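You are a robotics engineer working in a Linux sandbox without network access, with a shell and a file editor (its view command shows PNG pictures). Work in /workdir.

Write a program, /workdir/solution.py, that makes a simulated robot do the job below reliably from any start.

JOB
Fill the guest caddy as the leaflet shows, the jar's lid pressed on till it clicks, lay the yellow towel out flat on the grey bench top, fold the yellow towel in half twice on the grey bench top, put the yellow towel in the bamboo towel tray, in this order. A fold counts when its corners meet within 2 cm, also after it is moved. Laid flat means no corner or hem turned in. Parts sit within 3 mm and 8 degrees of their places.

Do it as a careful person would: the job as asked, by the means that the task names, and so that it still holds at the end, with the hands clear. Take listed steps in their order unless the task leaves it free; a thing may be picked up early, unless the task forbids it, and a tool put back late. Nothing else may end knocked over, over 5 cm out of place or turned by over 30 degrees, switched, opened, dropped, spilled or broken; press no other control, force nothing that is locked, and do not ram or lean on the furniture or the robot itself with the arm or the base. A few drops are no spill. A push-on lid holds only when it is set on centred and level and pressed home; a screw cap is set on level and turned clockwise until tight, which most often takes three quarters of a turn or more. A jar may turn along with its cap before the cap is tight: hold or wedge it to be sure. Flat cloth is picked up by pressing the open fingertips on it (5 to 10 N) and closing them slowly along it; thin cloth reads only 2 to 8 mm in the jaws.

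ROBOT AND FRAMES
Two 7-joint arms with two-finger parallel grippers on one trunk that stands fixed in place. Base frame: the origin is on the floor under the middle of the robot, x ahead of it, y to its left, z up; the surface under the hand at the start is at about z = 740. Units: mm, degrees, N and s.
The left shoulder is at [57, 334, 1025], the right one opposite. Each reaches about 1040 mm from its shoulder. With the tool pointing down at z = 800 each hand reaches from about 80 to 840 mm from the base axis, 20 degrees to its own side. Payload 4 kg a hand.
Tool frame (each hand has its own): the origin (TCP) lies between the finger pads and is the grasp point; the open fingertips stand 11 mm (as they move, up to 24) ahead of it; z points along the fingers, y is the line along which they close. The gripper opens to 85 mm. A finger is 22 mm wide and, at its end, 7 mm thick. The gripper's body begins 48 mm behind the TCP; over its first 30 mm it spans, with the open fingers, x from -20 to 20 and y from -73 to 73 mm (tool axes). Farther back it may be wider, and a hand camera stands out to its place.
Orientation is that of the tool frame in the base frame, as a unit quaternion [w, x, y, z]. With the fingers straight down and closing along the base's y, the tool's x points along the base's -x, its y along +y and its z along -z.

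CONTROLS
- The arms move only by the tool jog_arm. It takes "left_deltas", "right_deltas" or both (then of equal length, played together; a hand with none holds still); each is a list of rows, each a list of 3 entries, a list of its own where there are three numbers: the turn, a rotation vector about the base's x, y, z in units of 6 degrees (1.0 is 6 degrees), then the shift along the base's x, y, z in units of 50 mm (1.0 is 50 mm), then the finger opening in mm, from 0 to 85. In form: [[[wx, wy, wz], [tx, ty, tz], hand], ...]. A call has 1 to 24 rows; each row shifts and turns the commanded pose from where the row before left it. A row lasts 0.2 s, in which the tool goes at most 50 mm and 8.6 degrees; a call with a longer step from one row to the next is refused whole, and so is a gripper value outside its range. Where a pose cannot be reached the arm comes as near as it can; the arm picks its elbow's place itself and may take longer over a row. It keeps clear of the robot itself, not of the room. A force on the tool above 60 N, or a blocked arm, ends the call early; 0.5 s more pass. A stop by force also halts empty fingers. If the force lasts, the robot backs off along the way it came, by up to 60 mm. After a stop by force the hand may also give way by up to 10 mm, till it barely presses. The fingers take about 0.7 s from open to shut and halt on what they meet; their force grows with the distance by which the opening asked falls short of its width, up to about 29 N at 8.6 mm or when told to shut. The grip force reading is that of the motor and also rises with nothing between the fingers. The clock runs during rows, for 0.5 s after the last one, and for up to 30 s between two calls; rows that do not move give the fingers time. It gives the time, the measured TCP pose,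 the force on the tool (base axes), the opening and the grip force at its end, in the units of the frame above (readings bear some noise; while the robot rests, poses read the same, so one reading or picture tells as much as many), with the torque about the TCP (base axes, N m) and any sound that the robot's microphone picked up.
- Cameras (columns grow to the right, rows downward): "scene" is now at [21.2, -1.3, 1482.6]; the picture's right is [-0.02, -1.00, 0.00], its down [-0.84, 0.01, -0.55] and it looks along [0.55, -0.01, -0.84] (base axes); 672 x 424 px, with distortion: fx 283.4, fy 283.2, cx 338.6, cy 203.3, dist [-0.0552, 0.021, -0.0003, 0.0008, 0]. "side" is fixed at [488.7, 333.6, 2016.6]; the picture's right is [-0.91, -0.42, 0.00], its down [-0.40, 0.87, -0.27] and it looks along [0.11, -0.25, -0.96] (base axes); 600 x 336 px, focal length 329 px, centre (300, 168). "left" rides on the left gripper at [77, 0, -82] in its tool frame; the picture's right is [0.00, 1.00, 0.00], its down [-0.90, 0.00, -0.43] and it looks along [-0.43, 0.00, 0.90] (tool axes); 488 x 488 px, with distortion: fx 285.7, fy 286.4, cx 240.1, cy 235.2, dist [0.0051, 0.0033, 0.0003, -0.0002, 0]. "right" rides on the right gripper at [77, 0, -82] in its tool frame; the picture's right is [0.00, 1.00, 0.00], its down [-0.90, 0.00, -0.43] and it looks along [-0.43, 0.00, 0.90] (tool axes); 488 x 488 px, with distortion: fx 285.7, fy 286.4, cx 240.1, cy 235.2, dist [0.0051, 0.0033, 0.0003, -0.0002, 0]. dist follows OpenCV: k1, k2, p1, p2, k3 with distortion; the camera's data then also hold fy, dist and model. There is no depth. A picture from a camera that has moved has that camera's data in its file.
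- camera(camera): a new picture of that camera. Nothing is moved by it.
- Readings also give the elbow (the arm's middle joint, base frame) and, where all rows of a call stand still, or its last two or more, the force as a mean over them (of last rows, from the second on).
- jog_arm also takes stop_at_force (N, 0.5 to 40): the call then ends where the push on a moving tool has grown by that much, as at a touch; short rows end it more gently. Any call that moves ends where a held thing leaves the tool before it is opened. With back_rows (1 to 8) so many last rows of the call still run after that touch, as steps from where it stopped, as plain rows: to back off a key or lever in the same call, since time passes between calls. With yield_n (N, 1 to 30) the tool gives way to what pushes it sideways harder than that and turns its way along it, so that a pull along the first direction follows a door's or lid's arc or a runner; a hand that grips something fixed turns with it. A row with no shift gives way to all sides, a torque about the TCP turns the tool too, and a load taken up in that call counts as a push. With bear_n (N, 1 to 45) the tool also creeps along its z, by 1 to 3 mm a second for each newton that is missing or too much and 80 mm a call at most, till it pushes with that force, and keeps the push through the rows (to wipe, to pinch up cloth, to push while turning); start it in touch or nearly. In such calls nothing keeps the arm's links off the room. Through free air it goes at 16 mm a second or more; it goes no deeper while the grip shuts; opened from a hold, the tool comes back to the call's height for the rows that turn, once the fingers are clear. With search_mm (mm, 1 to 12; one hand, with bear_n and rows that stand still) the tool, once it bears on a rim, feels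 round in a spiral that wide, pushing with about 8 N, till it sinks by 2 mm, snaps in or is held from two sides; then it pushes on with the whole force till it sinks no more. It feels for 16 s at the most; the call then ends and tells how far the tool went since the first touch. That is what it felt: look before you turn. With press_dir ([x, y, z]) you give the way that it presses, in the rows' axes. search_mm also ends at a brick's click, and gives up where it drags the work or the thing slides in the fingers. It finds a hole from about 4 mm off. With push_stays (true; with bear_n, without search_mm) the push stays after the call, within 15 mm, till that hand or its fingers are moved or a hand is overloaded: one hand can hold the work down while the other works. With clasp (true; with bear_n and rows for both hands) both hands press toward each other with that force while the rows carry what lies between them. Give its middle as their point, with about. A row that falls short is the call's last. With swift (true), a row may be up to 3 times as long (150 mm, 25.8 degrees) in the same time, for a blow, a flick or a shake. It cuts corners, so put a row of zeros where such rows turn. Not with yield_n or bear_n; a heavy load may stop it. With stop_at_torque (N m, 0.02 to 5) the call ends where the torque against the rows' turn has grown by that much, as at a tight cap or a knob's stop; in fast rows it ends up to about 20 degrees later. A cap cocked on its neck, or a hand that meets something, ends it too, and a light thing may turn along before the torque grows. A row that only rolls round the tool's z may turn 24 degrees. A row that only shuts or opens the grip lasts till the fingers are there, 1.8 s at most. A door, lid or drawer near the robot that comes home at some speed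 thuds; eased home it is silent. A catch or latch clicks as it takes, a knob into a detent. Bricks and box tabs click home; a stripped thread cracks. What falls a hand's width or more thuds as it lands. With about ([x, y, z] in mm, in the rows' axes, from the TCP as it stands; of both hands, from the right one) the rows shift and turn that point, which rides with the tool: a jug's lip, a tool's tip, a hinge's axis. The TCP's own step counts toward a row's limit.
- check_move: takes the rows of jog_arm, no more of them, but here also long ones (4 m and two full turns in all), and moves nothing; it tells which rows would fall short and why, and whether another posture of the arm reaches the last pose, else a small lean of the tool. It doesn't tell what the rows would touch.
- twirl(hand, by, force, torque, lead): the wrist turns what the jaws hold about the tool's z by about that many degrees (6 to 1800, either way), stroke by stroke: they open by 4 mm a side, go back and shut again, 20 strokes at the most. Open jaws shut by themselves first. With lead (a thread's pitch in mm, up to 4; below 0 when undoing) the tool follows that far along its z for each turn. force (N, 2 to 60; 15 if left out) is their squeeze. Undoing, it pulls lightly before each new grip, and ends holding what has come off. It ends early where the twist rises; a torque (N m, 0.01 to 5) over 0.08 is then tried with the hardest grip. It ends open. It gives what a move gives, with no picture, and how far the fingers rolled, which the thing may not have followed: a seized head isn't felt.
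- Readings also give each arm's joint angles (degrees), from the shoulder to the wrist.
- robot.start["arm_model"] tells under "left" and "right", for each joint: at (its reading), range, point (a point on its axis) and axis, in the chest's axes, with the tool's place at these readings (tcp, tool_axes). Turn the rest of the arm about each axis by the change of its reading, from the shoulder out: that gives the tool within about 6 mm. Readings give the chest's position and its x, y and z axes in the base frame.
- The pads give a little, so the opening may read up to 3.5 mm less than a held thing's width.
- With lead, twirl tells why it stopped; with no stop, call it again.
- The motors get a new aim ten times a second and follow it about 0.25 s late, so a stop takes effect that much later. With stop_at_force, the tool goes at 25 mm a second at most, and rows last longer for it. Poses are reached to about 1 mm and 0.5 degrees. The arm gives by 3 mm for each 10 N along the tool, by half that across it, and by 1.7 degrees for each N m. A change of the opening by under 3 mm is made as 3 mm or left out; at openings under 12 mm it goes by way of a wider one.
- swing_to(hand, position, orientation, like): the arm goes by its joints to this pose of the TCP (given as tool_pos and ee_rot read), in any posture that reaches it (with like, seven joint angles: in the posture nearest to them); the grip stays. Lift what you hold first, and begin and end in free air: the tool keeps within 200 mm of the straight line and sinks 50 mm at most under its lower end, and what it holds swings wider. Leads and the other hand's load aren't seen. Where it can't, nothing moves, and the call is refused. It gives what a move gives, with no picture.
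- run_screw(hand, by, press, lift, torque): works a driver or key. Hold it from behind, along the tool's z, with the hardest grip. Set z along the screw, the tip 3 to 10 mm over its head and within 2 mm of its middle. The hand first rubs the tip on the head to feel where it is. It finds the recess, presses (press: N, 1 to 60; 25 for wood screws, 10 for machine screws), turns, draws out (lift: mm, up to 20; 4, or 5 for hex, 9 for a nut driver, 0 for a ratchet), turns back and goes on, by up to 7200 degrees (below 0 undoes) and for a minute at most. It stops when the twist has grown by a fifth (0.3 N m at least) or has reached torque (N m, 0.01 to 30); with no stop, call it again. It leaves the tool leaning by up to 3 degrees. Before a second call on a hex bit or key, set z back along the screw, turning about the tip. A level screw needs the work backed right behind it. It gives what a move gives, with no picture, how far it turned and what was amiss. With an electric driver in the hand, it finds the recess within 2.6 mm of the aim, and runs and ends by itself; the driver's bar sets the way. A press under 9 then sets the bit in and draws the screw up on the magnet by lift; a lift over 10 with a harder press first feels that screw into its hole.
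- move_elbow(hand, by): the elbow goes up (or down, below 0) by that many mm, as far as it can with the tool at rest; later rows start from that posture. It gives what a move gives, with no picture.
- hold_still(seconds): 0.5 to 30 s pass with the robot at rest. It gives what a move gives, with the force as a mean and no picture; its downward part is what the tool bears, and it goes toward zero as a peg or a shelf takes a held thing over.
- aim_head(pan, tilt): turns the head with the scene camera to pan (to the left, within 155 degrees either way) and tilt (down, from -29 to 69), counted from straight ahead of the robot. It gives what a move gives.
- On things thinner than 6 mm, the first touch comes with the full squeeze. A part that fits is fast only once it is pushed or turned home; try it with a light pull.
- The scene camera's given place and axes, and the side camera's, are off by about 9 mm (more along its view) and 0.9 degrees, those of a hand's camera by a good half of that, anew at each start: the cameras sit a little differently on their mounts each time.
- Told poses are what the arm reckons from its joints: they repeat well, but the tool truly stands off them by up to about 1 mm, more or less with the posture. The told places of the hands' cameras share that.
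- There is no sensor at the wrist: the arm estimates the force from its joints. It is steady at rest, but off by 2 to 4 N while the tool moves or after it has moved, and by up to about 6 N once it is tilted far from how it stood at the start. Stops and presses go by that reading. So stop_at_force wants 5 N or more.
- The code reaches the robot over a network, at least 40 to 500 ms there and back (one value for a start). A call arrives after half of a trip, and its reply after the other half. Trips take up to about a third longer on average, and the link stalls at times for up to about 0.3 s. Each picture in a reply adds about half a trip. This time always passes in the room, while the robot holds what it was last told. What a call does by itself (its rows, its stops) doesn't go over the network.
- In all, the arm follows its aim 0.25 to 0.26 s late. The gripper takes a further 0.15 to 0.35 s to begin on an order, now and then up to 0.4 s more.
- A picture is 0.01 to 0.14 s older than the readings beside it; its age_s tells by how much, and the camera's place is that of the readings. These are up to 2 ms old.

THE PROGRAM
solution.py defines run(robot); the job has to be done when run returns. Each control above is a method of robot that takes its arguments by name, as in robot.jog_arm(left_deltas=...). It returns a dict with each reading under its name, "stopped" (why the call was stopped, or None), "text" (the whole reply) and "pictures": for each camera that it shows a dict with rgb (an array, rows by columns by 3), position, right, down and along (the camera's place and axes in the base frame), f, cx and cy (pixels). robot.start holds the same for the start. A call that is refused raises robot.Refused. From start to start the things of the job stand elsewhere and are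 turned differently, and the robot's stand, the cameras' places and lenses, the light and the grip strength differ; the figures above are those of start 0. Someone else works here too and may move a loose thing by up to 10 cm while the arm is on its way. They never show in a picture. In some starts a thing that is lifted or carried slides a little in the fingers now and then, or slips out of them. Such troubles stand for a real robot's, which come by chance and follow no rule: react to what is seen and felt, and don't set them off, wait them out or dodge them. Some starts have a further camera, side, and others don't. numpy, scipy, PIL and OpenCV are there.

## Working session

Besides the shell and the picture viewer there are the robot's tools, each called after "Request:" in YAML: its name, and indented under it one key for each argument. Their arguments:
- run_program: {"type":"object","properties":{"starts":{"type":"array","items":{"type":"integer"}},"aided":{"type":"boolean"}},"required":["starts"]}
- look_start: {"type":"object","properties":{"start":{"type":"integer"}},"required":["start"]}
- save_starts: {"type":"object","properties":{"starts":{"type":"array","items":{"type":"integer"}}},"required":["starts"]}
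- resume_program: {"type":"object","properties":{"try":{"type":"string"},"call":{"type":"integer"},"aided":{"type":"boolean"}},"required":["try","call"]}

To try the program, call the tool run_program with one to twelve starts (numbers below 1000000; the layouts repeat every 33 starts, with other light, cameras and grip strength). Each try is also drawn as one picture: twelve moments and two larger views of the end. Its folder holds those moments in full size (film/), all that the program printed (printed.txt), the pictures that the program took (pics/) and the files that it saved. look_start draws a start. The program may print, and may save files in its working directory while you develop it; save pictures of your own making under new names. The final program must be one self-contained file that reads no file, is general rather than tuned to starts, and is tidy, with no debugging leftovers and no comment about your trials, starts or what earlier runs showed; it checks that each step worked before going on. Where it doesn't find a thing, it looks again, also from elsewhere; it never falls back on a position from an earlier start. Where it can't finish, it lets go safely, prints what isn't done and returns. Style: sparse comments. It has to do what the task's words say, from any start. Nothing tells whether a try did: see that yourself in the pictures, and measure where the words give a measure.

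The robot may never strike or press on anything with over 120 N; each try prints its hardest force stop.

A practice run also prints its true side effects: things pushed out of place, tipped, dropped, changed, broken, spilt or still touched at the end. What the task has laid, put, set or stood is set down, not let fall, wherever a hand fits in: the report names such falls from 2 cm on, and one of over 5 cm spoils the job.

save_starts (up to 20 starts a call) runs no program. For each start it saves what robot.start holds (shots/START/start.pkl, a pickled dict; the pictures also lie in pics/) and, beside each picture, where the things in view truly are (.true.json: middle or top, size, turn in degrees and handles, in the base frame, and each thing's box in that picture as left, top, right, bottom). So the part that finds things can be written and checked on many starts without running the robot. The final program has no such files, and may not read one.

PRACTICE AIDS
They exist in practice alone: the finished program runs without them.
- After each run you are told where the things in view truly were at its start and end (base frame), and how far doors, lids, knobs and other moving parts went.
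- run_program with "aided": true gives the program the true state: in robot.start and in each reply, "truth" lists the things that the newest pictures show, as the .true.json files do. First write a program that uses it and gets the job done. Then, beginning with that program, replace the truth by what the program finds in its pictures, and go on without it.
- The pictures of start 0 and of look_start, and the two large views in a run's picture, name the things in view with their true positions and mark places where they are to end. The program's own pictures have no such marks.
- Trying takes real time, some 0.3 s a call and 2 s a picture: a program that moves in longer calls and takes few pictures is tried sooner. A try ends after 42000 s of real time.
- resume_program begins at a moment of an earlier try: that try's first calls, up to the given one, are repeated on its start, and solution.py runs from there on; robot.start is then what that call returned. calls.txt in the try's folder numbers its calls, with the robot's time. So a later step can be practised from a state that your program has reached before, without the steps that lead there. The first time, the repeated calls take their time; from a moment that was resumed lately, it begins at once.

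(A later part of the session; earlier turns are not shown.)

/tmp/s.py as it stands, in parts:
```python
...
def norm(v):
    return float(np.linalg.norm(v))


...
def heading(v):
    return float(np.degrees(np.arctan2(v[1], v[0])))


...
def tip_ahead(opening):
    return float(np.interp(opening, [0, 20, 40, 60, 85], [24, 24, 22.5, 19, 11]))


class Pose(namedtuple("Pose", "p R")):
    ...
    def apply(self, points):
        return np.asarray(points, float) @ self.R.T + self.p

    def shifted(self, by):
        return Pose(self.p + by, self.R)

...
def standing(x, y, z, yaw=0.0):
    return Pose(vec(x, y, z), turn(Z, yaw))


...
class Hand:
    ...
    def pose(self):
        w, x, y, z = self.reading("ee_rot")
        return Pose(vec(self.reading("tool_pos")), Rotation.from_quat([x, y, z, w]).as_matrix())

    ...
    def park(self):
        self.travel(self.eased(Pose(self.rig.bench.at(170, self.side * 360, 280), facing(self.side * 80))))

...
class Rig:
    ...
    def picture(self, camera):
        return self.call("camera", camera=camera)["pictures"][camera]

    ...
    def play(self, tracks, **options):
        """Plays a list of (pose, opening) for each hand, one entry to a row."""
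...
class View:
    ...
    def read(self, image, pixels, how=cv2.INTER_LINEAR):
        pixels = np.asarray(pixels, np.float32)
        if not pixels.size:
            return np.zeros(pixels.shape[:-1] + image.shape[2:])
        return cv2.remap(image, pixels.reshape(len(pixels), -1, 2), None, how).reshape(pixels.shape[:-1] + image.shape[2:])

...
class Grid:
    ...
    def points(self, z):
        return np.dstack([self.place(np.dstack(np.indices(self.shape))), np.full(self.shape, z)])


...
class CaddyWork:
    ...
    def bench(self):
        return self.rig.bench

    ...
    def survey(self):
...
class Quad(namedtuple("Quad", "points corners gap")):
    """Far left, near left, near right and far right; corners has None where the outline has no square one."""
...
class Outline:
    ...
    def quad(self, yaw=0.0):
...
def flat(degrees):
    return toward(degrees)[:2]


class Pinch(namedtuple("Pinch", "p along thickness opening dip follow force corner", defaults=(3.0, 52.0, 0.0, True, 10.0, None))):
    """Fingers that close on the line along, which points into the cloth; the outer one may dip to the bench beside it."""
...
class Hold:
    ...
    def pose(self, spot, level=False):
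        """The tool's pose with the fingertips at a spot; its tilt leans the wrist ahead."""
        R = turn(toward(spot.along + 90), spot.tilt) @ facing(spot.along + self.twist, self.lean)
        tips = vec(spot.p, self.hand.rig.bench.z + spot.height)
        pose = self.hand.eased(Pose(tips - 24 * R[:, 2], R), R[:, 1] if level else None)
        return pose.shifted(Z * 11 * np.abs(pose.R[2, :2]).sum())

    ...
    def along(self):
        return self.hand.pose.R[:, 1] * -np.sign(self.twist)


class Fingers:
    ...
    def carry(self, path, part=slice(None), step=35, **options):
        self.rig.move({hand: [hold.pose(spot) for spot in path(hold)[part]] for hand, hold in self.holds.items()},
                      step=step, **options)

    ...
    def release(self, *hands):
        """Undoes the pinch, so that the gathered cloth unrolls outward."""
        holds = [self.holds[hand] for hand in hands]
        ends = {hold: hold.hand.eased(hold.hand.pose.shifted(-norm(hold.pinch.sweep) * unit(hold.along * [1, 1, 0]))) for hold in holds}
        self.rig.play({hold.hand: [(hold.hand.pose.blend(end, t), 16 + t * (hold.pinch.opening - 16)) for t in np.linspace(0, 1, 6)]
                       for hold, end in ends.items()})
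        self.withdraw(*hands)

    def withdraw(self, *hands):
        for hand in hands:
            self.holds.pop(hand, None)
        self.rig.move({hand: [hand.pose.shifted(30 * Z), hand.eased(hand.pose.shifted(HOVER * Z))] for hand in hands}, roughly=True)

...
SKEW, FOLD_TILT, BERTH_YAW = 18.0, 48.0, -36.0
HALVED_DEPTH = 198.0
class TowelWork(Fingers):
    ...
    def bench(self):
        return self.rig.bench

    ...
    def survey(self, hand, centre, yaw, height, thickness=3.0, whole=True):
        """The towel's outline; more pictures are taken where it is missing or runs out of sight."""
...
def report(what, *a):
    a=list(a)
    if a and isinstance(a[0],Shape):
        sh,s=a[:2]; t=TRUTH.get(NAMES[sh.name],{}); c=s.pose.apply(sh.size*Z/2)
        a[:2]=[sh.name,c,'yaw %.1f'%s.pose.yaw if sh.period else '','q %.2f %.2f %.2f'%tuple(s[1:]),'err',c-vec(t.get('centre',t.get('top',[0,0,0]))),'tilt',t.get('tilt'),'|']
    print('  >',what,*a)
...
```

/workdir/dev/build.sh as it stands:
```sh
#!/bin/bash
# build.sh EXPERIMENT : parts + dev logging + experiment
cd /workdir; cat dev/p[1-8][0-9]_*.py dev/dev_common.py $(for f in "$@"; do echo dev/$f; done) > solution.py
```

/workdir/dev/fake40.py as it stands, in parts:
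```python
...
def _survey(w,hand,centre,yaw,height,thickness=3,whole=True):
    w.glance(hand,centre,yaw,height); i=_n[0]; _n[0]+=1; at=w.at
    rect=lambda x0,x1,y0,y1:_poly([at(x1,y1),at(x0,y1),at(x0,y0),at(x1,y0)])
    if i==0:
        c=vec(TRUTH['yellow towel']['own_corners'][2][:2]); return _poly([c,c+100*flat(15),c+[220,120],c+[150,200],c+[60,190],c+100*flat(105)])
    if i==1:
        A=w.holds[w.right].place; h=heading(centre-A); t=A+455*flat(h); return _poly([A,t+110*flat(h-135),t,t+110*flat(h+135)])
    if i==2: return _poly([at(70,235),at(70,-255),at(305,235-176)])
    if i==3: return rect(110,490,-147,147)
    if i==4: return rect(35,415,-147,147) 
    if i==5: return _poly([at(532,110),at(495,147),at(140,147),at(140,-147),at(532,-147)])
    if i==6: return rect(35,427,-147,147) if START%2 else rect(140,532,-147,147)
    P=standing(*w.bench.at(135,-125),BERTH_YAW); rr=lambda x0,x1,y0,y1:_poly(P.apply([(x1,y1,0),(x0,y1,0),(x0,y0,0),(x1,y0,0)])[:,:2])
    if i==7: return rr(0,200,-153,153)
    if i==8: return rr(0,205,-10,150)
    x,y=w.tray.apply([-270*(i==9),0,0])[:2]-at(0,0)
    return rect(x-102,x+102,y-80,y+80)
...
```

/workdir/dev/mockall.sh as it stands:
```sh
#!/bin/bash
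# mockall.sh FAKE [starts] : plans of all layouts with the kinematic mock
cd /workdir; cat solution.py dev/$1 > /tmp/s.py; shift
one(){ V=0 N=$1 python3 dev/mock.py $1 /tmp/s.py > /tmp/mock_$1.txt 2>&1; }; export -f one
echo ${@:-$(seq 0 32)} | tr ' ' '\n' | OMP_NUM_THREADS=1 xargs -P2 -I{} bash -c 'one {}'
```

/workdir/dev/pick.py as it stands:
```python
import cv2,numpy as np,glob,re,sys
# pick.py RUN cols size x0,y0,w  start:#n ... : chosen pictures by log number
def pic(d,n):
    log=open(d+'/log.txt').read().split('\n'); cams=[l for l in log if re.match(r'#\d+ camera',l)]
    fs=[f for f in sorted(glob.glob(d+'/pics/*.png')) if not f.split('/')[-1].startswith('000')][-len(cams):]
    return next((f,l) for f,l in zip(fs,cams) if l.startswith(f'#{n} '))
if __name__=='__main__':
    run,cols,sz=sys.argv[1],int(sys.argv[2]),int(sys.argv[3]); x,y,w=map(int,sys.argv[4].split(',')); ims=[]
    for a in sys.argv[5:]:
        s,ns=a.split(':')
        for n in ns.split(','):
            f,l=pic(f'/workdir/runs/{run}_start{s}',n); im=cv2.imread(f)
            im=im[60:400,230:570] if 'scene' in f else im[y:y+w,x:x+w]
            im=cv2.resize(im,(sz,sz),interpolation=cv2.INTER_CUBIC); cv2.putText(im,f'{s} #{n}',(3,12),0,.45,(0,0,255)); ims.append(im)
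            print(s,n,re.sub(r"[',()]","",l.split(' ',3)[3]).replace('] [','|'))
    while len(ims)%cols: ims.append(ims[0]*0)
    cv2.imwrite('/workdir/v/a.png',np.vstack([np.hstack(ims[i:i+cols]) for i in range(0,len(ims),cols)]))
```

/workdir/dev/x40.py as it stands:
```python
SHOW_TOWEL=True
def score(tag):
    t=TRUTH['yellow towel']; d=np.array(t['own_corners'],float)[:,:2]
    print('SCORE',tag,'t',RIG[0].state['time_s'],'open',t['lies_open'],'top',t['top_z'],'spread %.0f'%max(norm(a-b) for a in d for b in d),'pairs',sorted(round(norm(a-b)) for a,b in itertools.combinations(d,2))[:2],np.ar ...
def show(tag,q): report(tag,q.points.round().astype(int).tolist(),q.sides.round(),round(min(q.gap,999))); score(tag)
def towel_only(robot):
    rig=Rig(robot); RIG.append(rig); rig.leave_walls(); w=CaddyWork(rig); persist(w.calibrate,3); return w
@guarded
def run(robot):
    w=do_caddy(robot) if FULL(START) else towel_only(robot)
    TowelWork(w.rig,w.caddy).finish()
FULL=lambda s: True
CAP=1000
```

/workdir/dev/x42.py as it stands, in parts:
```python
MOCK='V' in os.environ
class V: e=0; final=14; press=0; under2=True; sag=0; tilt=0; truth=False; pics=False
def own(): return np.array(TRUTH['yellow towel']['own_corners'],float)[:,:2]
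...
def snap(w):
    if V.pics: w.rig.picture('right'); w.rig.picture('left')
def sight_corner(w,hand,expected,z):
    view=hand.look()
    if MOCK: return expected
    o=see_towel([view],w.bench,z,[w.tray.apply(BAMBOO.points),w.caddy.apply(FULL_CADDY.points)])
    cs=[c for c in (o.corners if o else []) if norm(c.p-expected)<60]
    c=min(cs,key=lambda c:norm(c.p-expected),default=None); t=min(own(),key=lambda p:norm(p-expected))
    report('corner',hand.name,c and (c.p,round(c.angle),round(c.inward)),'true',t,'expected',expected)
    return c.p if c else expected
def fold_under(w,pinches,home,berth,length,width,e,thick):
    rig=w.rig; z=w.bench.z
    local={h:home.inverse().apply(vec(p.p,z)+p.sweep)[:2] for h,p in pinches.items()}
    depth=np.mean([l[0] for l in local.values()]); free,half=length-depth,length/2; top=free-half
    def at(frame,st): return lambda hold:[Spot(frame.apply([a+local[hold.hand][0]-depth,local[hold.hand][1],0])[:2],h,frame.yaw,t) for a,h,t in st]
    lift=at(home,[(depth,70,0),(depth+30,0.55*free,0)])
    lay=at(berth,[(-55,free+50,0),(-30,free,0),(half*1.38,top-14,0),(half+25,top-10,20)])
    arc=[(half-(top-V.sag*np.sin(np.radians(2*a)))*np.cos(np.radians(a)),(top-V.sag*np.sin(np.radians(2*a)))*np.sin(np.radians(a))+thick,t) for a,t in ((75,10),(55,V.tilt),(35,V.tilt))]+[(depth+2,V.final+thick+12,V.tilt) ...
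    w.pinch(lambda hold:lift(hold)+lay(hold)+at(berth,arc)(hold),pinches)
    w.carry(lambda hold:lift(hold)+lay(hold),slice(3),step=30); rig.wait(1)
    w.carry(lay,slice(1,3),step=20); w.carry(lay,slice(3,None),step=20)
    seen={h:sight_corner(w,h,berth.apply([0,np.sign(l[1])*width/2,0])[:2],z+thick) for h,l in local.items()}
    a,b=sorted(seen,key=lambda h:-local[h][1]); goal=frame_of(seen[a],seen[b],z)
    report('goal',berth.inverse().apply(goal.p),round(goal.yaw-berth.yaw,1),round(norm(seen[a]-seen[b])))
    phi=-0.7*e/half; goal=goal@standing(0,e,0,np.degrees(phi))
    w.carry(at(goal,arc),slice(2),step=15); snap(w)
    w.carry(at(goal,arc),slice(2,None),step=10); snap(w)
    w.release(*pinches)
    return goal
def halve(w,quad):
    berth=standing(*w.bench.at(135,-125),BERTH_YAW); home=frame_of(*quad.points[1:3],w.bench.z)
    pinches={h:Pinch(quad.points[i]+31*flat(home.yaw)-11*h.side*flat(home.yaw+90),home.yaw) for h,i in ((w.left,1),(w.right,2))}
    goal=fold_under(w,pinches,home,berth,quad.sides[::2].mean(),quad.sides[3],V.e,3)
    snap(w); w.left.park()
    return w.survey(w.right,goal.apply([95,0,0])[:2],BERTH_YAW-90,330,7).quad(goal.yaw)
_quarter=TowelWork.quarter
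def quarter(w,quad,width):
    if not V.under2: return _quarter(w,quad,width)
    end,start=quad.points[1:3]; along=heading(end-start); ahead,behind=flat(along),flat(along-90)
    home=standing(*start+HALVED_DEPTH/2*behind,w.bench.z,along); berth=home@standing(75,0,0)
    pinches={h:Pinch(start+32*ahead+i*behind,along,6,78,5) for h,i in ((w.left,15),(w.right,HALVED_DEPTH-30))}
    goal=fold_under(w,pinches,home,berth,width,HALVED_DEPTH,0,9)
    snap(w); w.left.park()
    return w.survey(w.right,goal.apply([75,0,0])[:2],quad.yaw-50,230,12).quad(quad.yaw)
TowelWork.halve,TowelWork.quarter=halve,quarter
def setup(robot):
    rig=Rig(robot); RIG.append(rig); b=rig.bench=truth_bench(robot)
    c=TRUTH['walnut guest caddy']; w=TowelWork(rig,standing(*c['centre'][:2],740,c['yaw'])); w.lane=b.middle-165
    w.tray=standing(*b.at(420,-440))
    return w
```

```bash
cd /workdir; grep -v 'jog_a\|swing\|hold_' runs/050_start11/log.txt | cut -c1-220 | sed 's/, /,/g'
```

```text
wall clock 1798666542.2036638
#3 camera right ('[[685,-21,745],[687,-315,743],[289,-322,743],[288,-27,753]]',1.0,753.0)
   outline area 117832 blind 0.00 [ 288. -331.] a91 s397/297 [ 686. -324.] a90 s294/397 [685. -30.] a88 s398/293 [286. -33.] a89 s294/397
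  > quad [[685,-30],[286,-33],[288,-331],[686,-324]] [1,1,1,1] 3 [-7. -4. -6. -1.] [-7. -5.] 1 1.02
SCORE flat t 141.6 open 1.0 top 753.0 spread 497 pairs [294,295] [[685,-21,745],[687,-315,743],[289,-322,743],[288,-27,753]]
  > plan 2.5 [('right',90,0,52.0,array([ 319.2,-320.2])),('left',90,0,52.0,array([317.1,-43.8]))]
  > pinched [6.0,6.0]
#13 camera left ('[[435,-2,743],[262,-244,748],[436,-376,872],[610,-135,863]]',0.62,894.0)
  > corner left None true [435.  -2.] expected [431.6 -15.7]
#14 camera right ('[[435,-2,743],[262,-244,748],[436,-376,872],[610,-135,863]]',0.62,894.0)
  > corner right (array([ 261.9,-234.6]),89,6) true [ 262. -244.] expected [ 258.4 -254.3]
  > goal [-4.3  9.   0. ] -1.8 277
#16 camera right ('[[435,-2,743],[262,-244,748],[346,-304,850],[523,-66,847]]',0.52,876.0)
#17 camera left ('[[435,-2,743],[262,-244,748],[346,-303,850],[523,-66,848]]',0.52,876.0)
#19 camera right ('[[435,-2,743],[262,-244,748],[296,-264,748],[469,-25,750]]',0.52,775.0)
#20 camera left ('[[435,-2,743],[262,-244,748],[296,-265,748],[469,-25,750]]',0.52,775.0)
   ELBOW? right predicted [   9.   30.  -12.  136.   15.   24. -162.] step 0.7
#23 camera right ('[[435,-2,743],[262,-244,748],[295,-263,749],[461,-24,751]]',0.52,779.0)
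#24 camera left ('[[435,-2,743],[262,-244,748],[295,-263,749],[461,-24,751]]',0.52,779.0)
#29 camera right ('[[435,-2,743],[262,-244,748],[295,-263,749],[461,-24,751]]',0.52,779.0)
   outline area 58555 blind 0.00 [ 259. -250.] a90 s34/294 [ 287. -284.] a85 s15/18 [ 408. -369.] a84 s304/115 [ 593. -126.] a89 s158/304 [432. -11.] a89 s295/34
  > fold1 [[593,-126],[432,-11],[259,-250],[408,-369]] [198. 295. 190. 306.] 10
SCORE fold1 t 202.9 open 0.52 top 779.0 spread 297 pairs [34,38] [[435,-2,743],[262,-244,748],[295,-263,749],[461,-24,751]]
  > plan 2.8 [('right',90,0,78,array([ 414.3,-322.6])),('left',-90,0,78,array([ 290.2,-233.1]))]
  > pinched [10.1,6.7]
#39 camera left ('[[306,-211,743],[408,-52,820],[517,-107,743],[424,-227,743]]',0.35,846.0)
  > corner left (array([ 303.2,-204.5]),95,9) true [ 306. -211.] expected [ 303.2 -189.5]
#40 camera right ('[[306,-211,743],[408,-52,820],[517,-107,743],[424,-227,743]]',0.35,846.0)
  > corner right (array([ 463.1,-307.1]),108,109) true [ 424. -227.] expected [ 463.8 -305.2]
  > goal [-7.  -4.7  0. ] 3.1 190
#42 camera right ('[[306,-212,743],[358,-120,821],[510,-116,743],[423,-227,743]]',0.3,849.0)
#43 camera left ('[[306,-212,743],[358,-120,821],[510,-116,743],[423,-227,743]]',0.3,849.0)
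#45 camera right ('[[306,-213,743],[338,-148,767],[511,-124,743],[423,-227,743]]',0.29,803.0)
#46 camera left ('[[306,-213,743],[338,-148,767],[511,-124,743],[423,-227,743]]',0.29,803.0)
#49 camera right ('[[307,-215,743],[328,-182,749],[511,-120,743],[425,-226,743]]',0.29,803.0)
#50 camera left ('[[307,-215,743],[328,-182,749],[511,-120,743],[425,-226,743]]',0.29,803.0)
#54 camera right ('[[307,-215,743],[328,-182,749],[511,-120,743],[425,-226,743]]',0.29,803.0)
   outline area 32304 blind 0.00 [ 313. -219.] a93 s70/48 [ 473. -311.] a94 s90/114 [ 553. -206.] a126 s20/77 [ 582. -165.] a73 s42/37 [ 510. -125.] a98 s18/55 [384. -89.] a89 s94/95 [ 330. -163.] a116 s16/87
  > fold2 [[582,-165],[384,-89],[313,-219],[473,-311]] [212. 148. 185. 183.] 20
SCORE fold2 t 255.2 open 0.29 top 803.0 spread 225 pairs [39,107] [[307,-215,743],[328,-182,749],[511,-120,743],[425,-226,743]]
```

```bash
cd /workdir; python3 dev/pick.py 050 4 330 0,0,488 11:13,14,19,20,23,24,29,54 >/dev/null; grep '^#\(8\|9\|1[0-9]\|2[0-2]\) jog' runs/050_start11/log.txt | sed 's/j\[[^]]*\]//g' | cut -c1-200; tail -1 runs/050_start11/log.txt | cut -c1-50; grep '^#53' runs/050_start11/log.txt | cut -c1-60
```

```text
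#8 jog_a t=162.9 w=1301 {'bear_n': 10.0, 'press_dir': [0, 0, -1]} l [337.5 -45.3 767.5]  F[-1.6 -0.7  9.4] o6.0 r [ 339.7 -310.6  768.6]  F[-4.6 -1.6  9.9] o6.0  
#9 jog_a t=167.6 w=1348  l [ 382.4   11.3 1153.9]  F[-0.6 -2.4  2. ] o5.5 r [ 220.7 -214.8 1156.8]  F[ 1.  -0.2 -1.9] o5.5  
#11 jog_a t=174.6 w=1410  l [ 643.3 -178.9  899.3]  F[-1.1 -2.1  2.1] o5.5 r [ 486.  -408.9  894.5]  F[ 0.   1.7 -0.6] o5.5  
#12 jog_a t=176.0 w=1422  l [ 605.2 -151.8  902.2]  F[ 1.6 -2.1  1.2] o5.5 r [ 452.1 -383.2  903.2]  F[ 2.7 -0.9 -2.2] o5.5  
#15 jog_a t=180.2 w=1456  l [522.2 -87.6 885.5]  F[0.8 0.1 1.7] o5.5 r [ 353.  -305.1  885.8]  F[ 1.3 -1.2 -0.3] o5.3  
#18 jog_a t=184.1 w=1501  l [472.7 -48.9 781.1]  F[ 0.8 -1.5  3.5] o5.5 r [ 305.4 -266.3  782.7]  F[ 1.5  0.7 -0.4] o5.3  
#21 jog_a t=186.9 w=1538  l [455.6 -34.9 780.9]  F[ 1.1 -1.8  2.8] o51.6 r [ 289.5 -252.3  782.5]  F[ 0.9 -2.3 -0.1] o51.6  
#22 jog_a t=188.4 w=1547  l [455.6 -34.6 911.5]  F[ 2.  -0.6  0.7] o51.6 r [ 288.8 -252.5  913.5]  F[ 0.2 -1.3 -2.1] o51.6  
SCORE fold2 t 255.2 open 0.29 top 803.0 spread 225
#53 jog_a t=255.2 w=2089  r [ 422.9 -178.   970.3] j[-33  37
```

View /workdir/v/a.png

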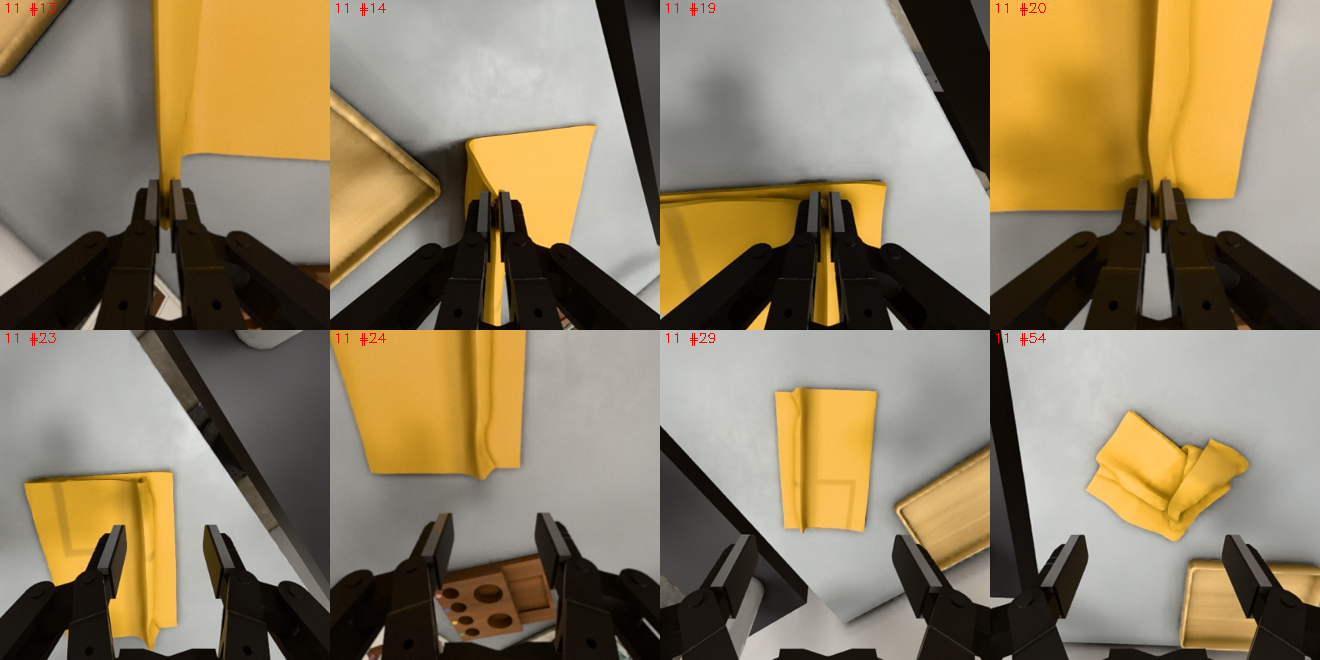

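```bash
cd /workdir; python3 - <<'EOF'
s=open('dev/x42.py').read()
s=s.replace("""    lay=at(berth,[(-55,free+50,0),(-30,free,0),(half*1.38,top-14,0),(half+25,top-10,20)])
""","""    lay=at(berth,[(-55,free+50,0),(-30,free,0),(half*1.38,top-14,0),(half+15,top-8,10),(half-0.34*top,0.94*top+thick,20)])
""")
s=s.replace("((75,10),(55,V.tilt),(35,V.tilt))","((55,V.tilt*.7),(35,V.tilt))")
s=s.replace("""    w.carry(at(goal,arc),slice(2),step=15); snap(w)
    w.carry(at(goal,arc),slice(2,None),step=10); snap(w)
    w.release(*pinches)
""","""    w.carry(at(goal,arc),step=12); snap(w)
    report('tilts',[round(float(np.degrees(np.arcsin(-hold.along[2])))) for hold in w.holds.values()])
    rig.play({h:[(h.pose.shifted(-hold.along*(g/2-4)+h.pose.R[:,2]*(24-tip_ahead(g))),g) for g in (16,26,36,46,56,66,76,76,76)] for h,hold in w.holds.items()}); snap(w)
    w.withdraw(*pinches)
""")
s=s.replace("    return c.p if c else expected","    return t if V.truth and norm(t-expected)<30 else c.p if c else expected")
s=s.replace("    if V.pics: w.rig.picture('right'); w.rig.picture('left')","    if V.pics: w.rig.picture('left')")
open('dev/x42.py','w').write(s)
EOF
cat > dev/x43.py <<'EOF'
V.pics=V.truth=True; V.tilt=42; V.final=8
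@guarded
def run(robot):
    w=setup(robot); w.rig.picture('scene'); score('flat')
    q=Quad(np.array([[685,-21],[288,-27],[289,-322],[687,-315.]]),0,0)
    h=w.halve(q); show('fold1',h); c=own()
    if max(norm(c[0]-c[3]),norm(c[1]-c[2]))>22: return
    h=h._replace(points=h.points+[1,9])
    show('fold2',w.quarter(h,294))
CAP=1e9
EOF
dev/build.sh x8.py x40.py x42.py x43.py
```

```text
(no output)
```

Request:
resume_program:
  try: "018_start11"
  call: 58
  aided: true

```text
start 11: the program ran to its end; ended at 183 s after 21 calls; force stops 0; side effects: none; picture: runs/051_start11/film.png
truly, at the start (base frame, mm): walnut guest caddy middle [614.0, 190.0, 753.0], turned -112.0 degrees; green shampoo bottle middle [730.0, 430.0, 786.0], turned -86.0 degrees; yellow conditioner bottle middle [723.0, 519.0, 786.0], turned -86.0 degrees; blue shower gel bottle middle [733.0, 385.0, 786.0], turned -86.0 degrees; pink body milk bottle middle [727.0, 475.0, 786.0], turned -86.0 degrees; cotton pad jar middle [655.0, 494.0, 769.0], turned -86.0 degrees; white tumbler middle [662.0, 399.0, 785.0], turned -86.0 degrees; guest soap dish middle [523.0, 472.0, 754.0], turned -86.0 degrees; lavender soap bar middle [588.0, 484.0, 758.0], turned -86.0 degrees; wooden jar lid middle [592.0, 394.0, 754.0], turned -86.0 degrees; yellow towel middle [622.0, -98.0, 762.0], its own corners [[636.0, 6.0, 743.0], [538.0, -87.0, 754.0], [489.0, -192.0, 744.0], [680.0, -18.0, 766.0]], 25% lying open; grey bench top top [600.0, -10.0, 740.0], turned -90.0 degrees; bamboo towel tray top [630.0, -450.0, 746.0], turned -90.0 degrees; cream toiletries tray middle [624.0, 442.0, 746.0], turned -86.0 degrees
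truly, at the end (base frame, mm): walnut guest caddy middle [614.0, 190.0, 753.0], turned -112.0 degrees; green shampoo bottle middle [730.0, 430.0, 786.0], turned -86.0 degrees; yellow conditioner bottle middle [723.0, 519.0, 786.0], turned -86.0 degrees; blue shower gel bottle middle [733.0, 385.0, 786.0], turned -86.0 degrees; pink body milk bottle middle [727.0, 475.0, 786.0], turned -86.0 degrees; cotton pad jar middle [655.0, 494.0, 769.0], turned -86.0 degrees; white tumbler middle [662.0, 399.0, 785.0], turned -86.0 degrees; guest soap dish middle [523.0, 472.0, 754.0], turned -86.0 degrees; lavender soap bar middle [588.0, 484.0, 758.0], turned -86.0 degrees; wooden jar lid middle [592.0, 394.0, 754.0], turned -86.0 degrees; yellow towel middle [421.0, -178.0, 747.0], its own corners [[440.0, -8.0, 743.0], [263.0, -248.0, 745.0], [271.0, -246.0, 749.0], [464.0, -26.0, 748.0]], 49% lying open; grey bench top top [600.0, -10.0, 740.0], turned -90.0 degrees; bamboo towel tray top [630.0, -450.0, 746.0], turned -90.0 degrees; cream toiletries tray middle [624.0, 442.0, 746.0], turned -86.0 degrees
```

```bash
cd /workdir; grep -v 'jog_a\|swing\|hold_\|outline' runs/051_start11/log.txt | cut -c1-200 | sed 's/, /,/g'
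```

```text
wall clock 1798668805.6420217
#1 camera scene ('[[685,-21,745],[687,-315,743],[289,-322,743],[288,-27,753]]',1.0,753.0)
SCORE flat t 132.1 open 1.0 top 753.0 spread 497 pairs [294,295] [[685,-21,745],[687,-315,743],[289,-322,743],[288,-27,753]]
  > plan 3.7 [('right',-90,0,52.0,array([ 320. ,-310.9])),('left',90,-16,52.0,array([319. ,-37.9]))]
  > pinched [4.1,4.3]
#11 camera left ('[[439,-7,743],[262,-246,748],[371,-327,869],[544,-96,866]]',0.53,899.0)
  > corner left (array([434.6,-10.1]),88,-82) true [439.  -7.] expected [431.4 -16.1]
#12 camera right ('[[439,-7,743],[262,-246,748],[371,-327,869],[544,-96,866]]',0.53,899.0)
  > corner right (array([ 255. ,-250.8]),87,6) true [ 262. -246.] expected [ 258.6 -253.9]
  > goal [-0.5 10.1  0. ] -0.5 297
#14 camera left ('[[439,-7,743],[262,-245,748],[291,-261,755],[468,-29,748]]',0.49,772.0)
  > tilts [42,26]
#16 camera left ('[[440,-8,743],[263,-248,746],[271,-246,750],[464,-26,748]]',0.49,776.0)
#18 camera left ('[[440,-8,743],[263,-248,745],[271,-246,749],[464,-26,748]]',0.49,775.0)
#21 camera right ('[[440,-8,743],[263,-248,745],[271,-246,749],[464,-26,748]]',0.49,775.0)
  > fold1 [[586,-126],[435,-17],[258,-260],[401,-366]] [186. 301. 179. 304.] 7
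SCORE fold1 t 182.6 open 0.49 top 775.0 spread 299 pairs [8,30] [[440,-8,743],[263,-248,745],[271,-246,749],[464,-26,748]]
```

```bash
cd /workdir; python3 dev/pick.py 051 4 330 0,0,488 11:14,16,18,21 >/dev/null; grep '^#\(13\|15\) jog' runs/051_start11/log.txt | sed 's/j\[[^]]*\]//g' | cut -c1-200
```

```text
#13 jog_a t=171.9 w=370  l [486.2 -47.7 780.6]  F[-0.3 -3.   2.8] o4.1 r [ 324.5 -277.9  775.3]  F[ 1.8 -3.1  0.1] o4.1  
#15 jog_a t=174.6 w=390  l [457.1 -29.5 785.6]  F[-1.  -0.4  0.5] o76.8 r [ 299.6 -258.8  790.9]  F[ 2.7 -2.1 -1.1] o76.3  
```

View /workdir/v/a.png

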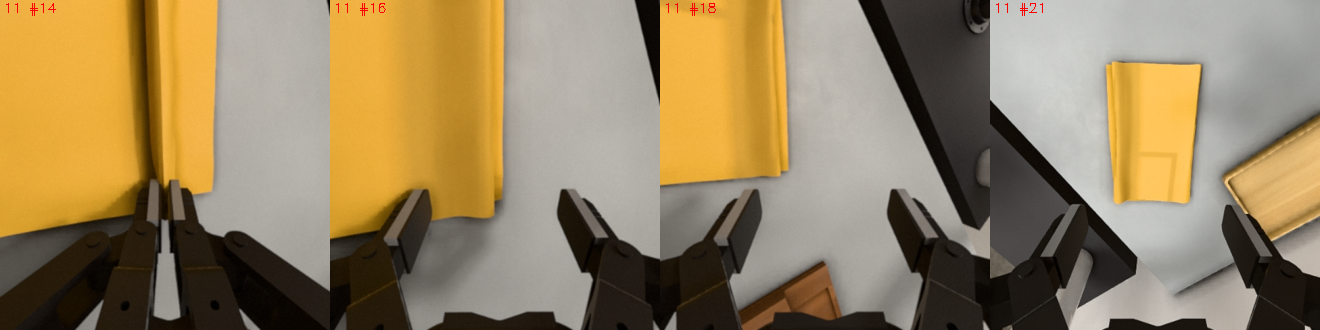

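```bash
cd /workdir; python3 - <<'EOF'
s=open('dev/x42.py').read()
s=s.replace("(-55,free+50,0),(-30,free,0)","(-35,free+45,0),(-15,free,0)")
s=s.replace("[(depth+2,V.final+thick+12,V.tilt),(depth,V.final+thick,V.tilt)]","[(depth+V.short,V.final+thick,V.tilt)]")
s=s.replace("class V: e=0;","class V: short=3; H=45; e=0;")
s=s.replace("berth=standing(*w.bench.at(135,-125),BERTH_YAW); home","berth=standing(*w.at(V.H,0),w.bench.z); home")
s=s.replace("goal.apply([95,0,0])[:2],BERTH_YAW-90,330,7)","goal.apply([95,0,0])[:2],-90,330,7)")
a=s.index("    end,start=quad.points[1:3]; along"); b=s.index("TowelWork.halve,TowelWork.quarter")
s=s[:a]+"""    start,end=quad.points[1:3]; along=heading(end-start); ahead,behind=flat(along),flat(along+90)
    home=standing(*start+HALVED_DEPTH/2*behind,w.bench.z,along); berth=standing(*w.at(V.H,0),w.bench.z)
    pinches={h:Pinch(start+32*ahead+i*behind,along,6,78,5) for h,i in ((w.right,15),(w.left,HALVED_DEPTH-30))}
    goal=fold_under(w,pinches,home,berth,width,HALVED_DEPTH,0,9)
    snap(w); w.left.park()
    return w.survey(w.right,goal.apply([75,0,0])[:2],-90,230,12).quad(goal.yaw-90)
"""+s[b:]
open('dev/x42.py','w').write(s)
s=open('dev/fake40.py').read()
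s=s.replace("P=standing(*w.bench.at(135,-125),BERTH_YAW)","P=standing(*w.at(V.H,0),740)").replace("rr(0,200,-153,153)","rr(0,200,-148,148)").replace("rr(0,205,-10,150)","rr(0,155,-102,102)")
open('dev/fake42.py','w').write(s)
EOF
cat > dev/x43.py <<'EOF'
V.pics=V.truth=True; V.tilt=52; V.final=24
EOF
cat > dev/x44.py <<'EOF'
@guarded
def run(robot):
    w=setup(robot); w.rig.picture('scene'); score('flat')
    q=Quad(np.array([[685,-21],[288,-27],[289,-322],[687,-315.]]),0,0)
    h=w.halve(q); show('fold1',h); c=own()
    if max(norm(c[0]-c[3]),norm(c[1]-c[2]))>22: return
    h=h._replace(points=h.points+[1,9])
    show('fold2',w.quarter(h,294))
CAP=1e9
EOF
dev/build.sh x8.py x40.py x42.py x43.py; dev/mockall.sh fake42.py 7 16 17 32 3 24; for n in 7 16 17 32 3 24; do echo == $n; grep 'plan\|tilts\|LIMIT\|ARMS\|Error\|Trouble' /tmp/mock_$n.txt | tail -6 | sed 's/array//g; s/  */ /g' | cut -c1-130; done
```

```text
== 7
 > plan 7.4 [('right', -90, 0, 52.0, ([ 276. , -309.1])), ('left', -90, 16, 52.0, ([276. , -37.1]))]
 > tilts [52, 52]
 > plan 3.2 [('right', -90, 0, 78, ([270. , -57.1])), ('left', -90, 16, 78, ([423. , -57.1]))]
 > tilts [52, 52]
 > plan 2.1 [('right', -90, 0, 72, ([ 332.5, -173.1]))]
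 > plan 0.0 [('right', 90, 0, 66, ([ 437., -450.]))]
== 16
 > plan 1.2 [('right', -90, 0, 52.0, ([ 431. , -395.4])), ('left', 90, 0, 52.0, ([ 431. , -123.4]))]
 > tilts [52, 47]
 > plan 5.8 [('right', -90, 0, 78, ([ 320. , -143.4])), ('left', -90, 30, 78, ([ 473. , -143.4]))]
 > tilts [52, 52]
 > plan 0.0 [('right', -90, 0, 72, ([ 382.5, -259.4]))]
 > plan 0.0 [('right', 90, 0, 66, ([ 487., -550.]))]
== 17
 > plan 4.2 [('right', -90, 0, 52.0, ([ 276. , -399.2])), ('left', 90, 0, 52.0, ([ 276. , -127.2]))]
 > tilts [52, 51]
 > plan 8.0 [('right', -90, 0, 78, ([ 270. , -147.2])), ('left', -90, 16, 78, ([ 423. , -147.2]))]
 > tilts [52, 52]
 > plan 1.3 [('right', -90, 0, 72, ([ 332.5, -263.2]))]
 > plan 0.0 [('right', 90, 0, 66, ([ 437., -550.]))]
== 32
 > plan 3.9 [('right', -90, 0, 52.0, ([ 381. , -207.9])), ('left', 90, 0, 52.0, ([381. , 64.1]))]
 > tilts [52, 52]
 > plan 3.9 [('right', -90, 0, 78, ([270. , 44.1])), ('left', -90, 16, 78, ([423. , 44.1]))]
 > tilts [52, 52]
 > plan 0.4 [('right', -90, 0, 72, ([332.5, -71.9]))]
 > plan 1.5 [('right', 90, 0, 66, ([ 437., -350.]))]
== 3
 > plan 6.2 [('right', 90, 16, 52.0, ([ 276. , -332.2])), ('left', 90, 0, 52.0, ([276. , -60.2]))]
 > tilts [52, 52]
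 > plan 4.3 [('right', -90, 0, 78, ([270. , -80.2])), ('left', -90, 16, 78, ([423. , -80.2]))]
 > tilts [52, 52]
 > plan 0.6 [('right', -90, 0, 72, ([ 332.5, -196.2]))]
 > plan 0.0 [('right', 90, 0, 66, ([ 437., -500.]))]
== 24
 > plan 1.1 [('right', -90, 0, 52.0, ([ 381. , -248.5])), ('left', 90, 0, 52.0, ([381. , 23.5]))]
 > tilts [52, 52]
 > plan 3.0 [('right', -90, 0, 78, ([270. , 3.5])), ('left', -90, 16, 78, ([423. , 3.5]))]
 > tilts [52, 52]
 > plan 2.0 [('right', -90, 0, 72, ([ 332.5, -112.5]))]
 > plan 0.0 [('right', 90, 0, 66, ([ 437., -400.]))]
```

```bash
cd /workdir; dev/build.sh x8.py x40.py x42.py x43.py x44.py
```

```text
(no output)
```

Request:
resume_program:
  try: "018_start11"
  call: 58
  aided: true

```text
start 11: the program ran to its end; ended at 250 s after 45 calls; force stops 0; side effects: none; picture: runs/052_start11/film.png
truly, at the start (base frame, mm): walnut guest caddy middle [614.0, 190.0, 753.0], turned -112.0 degrees; green shampoo bottle middle [730.0, 430.0, 786.0], turned -86.0 degrees; yellow conditioner bottle middle [723.0, 519.0, 786.0], turned -86.0 degrees; blue shower gel bottle middle [733.0, 385.0, 786.0], turned -86.0 degrees; pink body milk bottle middle [727.0, 475.0, 786.0], turned -86.0 degrees; cotton pad jar middle [655.0, 494.0, 769.0], turned -86.0 degrees; white tumbler middle [662.0, 399.0, 785.0], turned -86.0 degrees; guest soap dish middle [523.0, 472.0, 754.0], turned -86.0 degrees; lavender soap bar middle [588.0, 484.0, 758.0], turned -86.0 degrees; wooden jar lid middle [592.0, 394.0, 754.0], turned -86.0 degrees; yellow towel middle [622.0, -98.0, 762.0], its own corners [[636.0, 6.0, 743.0], [538.0, -87.0, 754.0], [489.0, -192.0, 744.0], [680.0, -18.0, 766.0]], 25% lying open; grey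 bench top top [600.0, -10.0, 740.0], turned -90.0 degrees; bamboo towel tray top [630.0, -450.0, 746.0], turned -90.0 degrees; cream toiletries tray middle [624.0, 442.0, 746.0], turned -86.0 degrees
truly, at the end (base frame, mm): walnut guest caddy middle [614.0, 190.0, 753.0], turned -112.0 degrees; green shampoo bottle middle [730.0, 430.0, 786.0], turned -86.0 degrees; yellow conditioner bottle middle [723.0, 519.0, 786.0], turned -86.0 degrees; blue shower gel bottle middle [733.0, 385.0, 786.0], turned -86.0 degrees; pink body milk bottle middle [727.0, 475.0, 786.0], turned -86.0 degrees; cotton pad jar middle [655.0, 494.0, 769.0], turned -86.0 degrees; white tumbler middle [662.0, 399.0, 785.0], turned -86.0 degrees; guest soap dish middle [523.0, 472.0, 754.0], turned -86.0 degrees; lavender soap bar middle [588.0, 484.0, 758.0], turned -86.0 degrees; wooden jar lid middle [592.0, 394.0, 754.0], turned -86.0 degrees; yellow towel middle [317.0, -194.0, 757.0], its own corners [[236.0, -277.0, 743.0], [227.0, -255.0, 743.0], [317.0, -304.0, 743.0], [296.0, -204.0, 788.0]], 27% lying open; grey bench top top [600.0, -10.0, 740.0], turned -90.0 degrees; bamboo towel tray top [630.0, -450.0, 746.0], turned -90.0 degrees; cream toiletries tray middle [624.0, 442.0, 746.0], turned -86.0 degrees
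```

```bash
cd /workdir; grep -v 'jog_a\|swing\|hold_\|outline' runs/052_start11/log.txt | cut -c1-200 | sed 's/, /,/g'
```

```text
wall clock 1798670367.1260314
#1 camera scene ('[[685,-21,745],[687,-315,743],[289,-322,743],[288,-27,753]]',1.0,753.0)
SCORE flat t 132.1 open 1.0 top 753.0 spread 497 pairs [294,295] [[685,-21,745],[687,-315,743],[289,-322,743],[288,-27,753]]
  > plan 3.2 [('right',90,0,52.0,array([ 320. ,-310.9])),('left',90,0,52.0,array([319. ,-37.9]))]
  > pinched [4.3,6.7]
#11 camera left ('[[245,-23,743],[249,-320,748],[391,-315,870],[388,-26,874]]',0.52,900.0)
  > corner left (array([242.6,-29.5]),88,-44) true [245. -23.] expected [255. -28.]
#12 camera right ('[[245,-23,743],[249,-320,748],[390,-315,870],[388,-26,874]]',0.52,900.0)
  > corner right (array([ 245.2,-312.4]),89,43) true [ 249. -320.] expected [ 255. -322.]
  > goal [-8.   3.5  0. ] 0.8 297
#14 camera left ('[[245,-23,743],[249,-320,748],[285,-313,775],[283,-22,773]]',0.47,788.0)
  > tilts [52,52]
#16 camera left ('[[245,-23,743],[249,-321,745],[249,-309,750],[248,-35,752]]',0.47,779.0)
#18 camera left ('[[245,-23,743],[249,-321,745],[249,-309,750],[248,-35,752]]',0.47,779.0)
#23 camera right ('[[245,-23,743],[249,-321,745],[249,-309,750],[248,-35,752]]',0.47,779.0)
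  > fold1 [[433,-28],[248,-34],[260,-341],[432,-331]] [185. 307. 172. 303.] 13
SCORE fold1 t 185.7 open 0.47 top 779.0 spread 298 pairs [12,12] [[245,-23,743],[249,-321,745],[249,-309,750],[248,-35,752]]
  > plan 4.0 [('right',-90,0,78,array([264.8,-56.2])),('left',-90,16,78,array([417.7,-50. ]))]
  > pinched [8.9,8.9]
#34 camera right ('[[373,-275,833],[233,-258,743],[325,-303,743],[381,-270,852]]',0.29,863.0)
  > corner right (array([ 239.3,-261.3]),92,37) true [ 233. -258.] expected [ 255. -274.]
#35 camera left ('[[373,-275,833],[233,-258,743],[325,-303,743],[381,-270,852]]',0.29,863.0)
  > corner left (array([ 243.4,-109.5]),125,-22) true [ 233. -258.] expected [255. -76.]
  > goal [-16.8  -8.8   0. ] -4.0 149
#37 camera left ('[[302,-289,786],[228,-256,743],[318,-303,743],[319,-286,799]]',0.26,807.0)
  > tilts [52,52]
#39 camera left ('[[236,-277,743],[227,-255,743],[317,-304,743],[337,-243,823]]',0.27,823.0)
#41 camera left ('[[236,-277,743],[227,-255,743],[317,-304,743],[296,-204,788]]',0.27,797.0)
#45 camera right ('[[236,-277,743],[227,-255,743],[317,-304,743],[296,-204,788]]',0.27,797.0)
  > fold2 [[383,-315],[386,-107],[259,-108],[239,-283]] [208. 127. 176. 148.] 14
SCORE fold2 t 249.5 open 0.27 top 797.0 spread 102 pairs [24,85] [[236,-277,743],[227,-255,743],[317,-304,743],[296,-204,788]]
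```

```bash
cd /workdir; python3 dev/pick.py 052 5 264 0,0,488 11:14,16,18,23,34,35,37,39,41,45 >/dev/null
```

```text
(no output)
```

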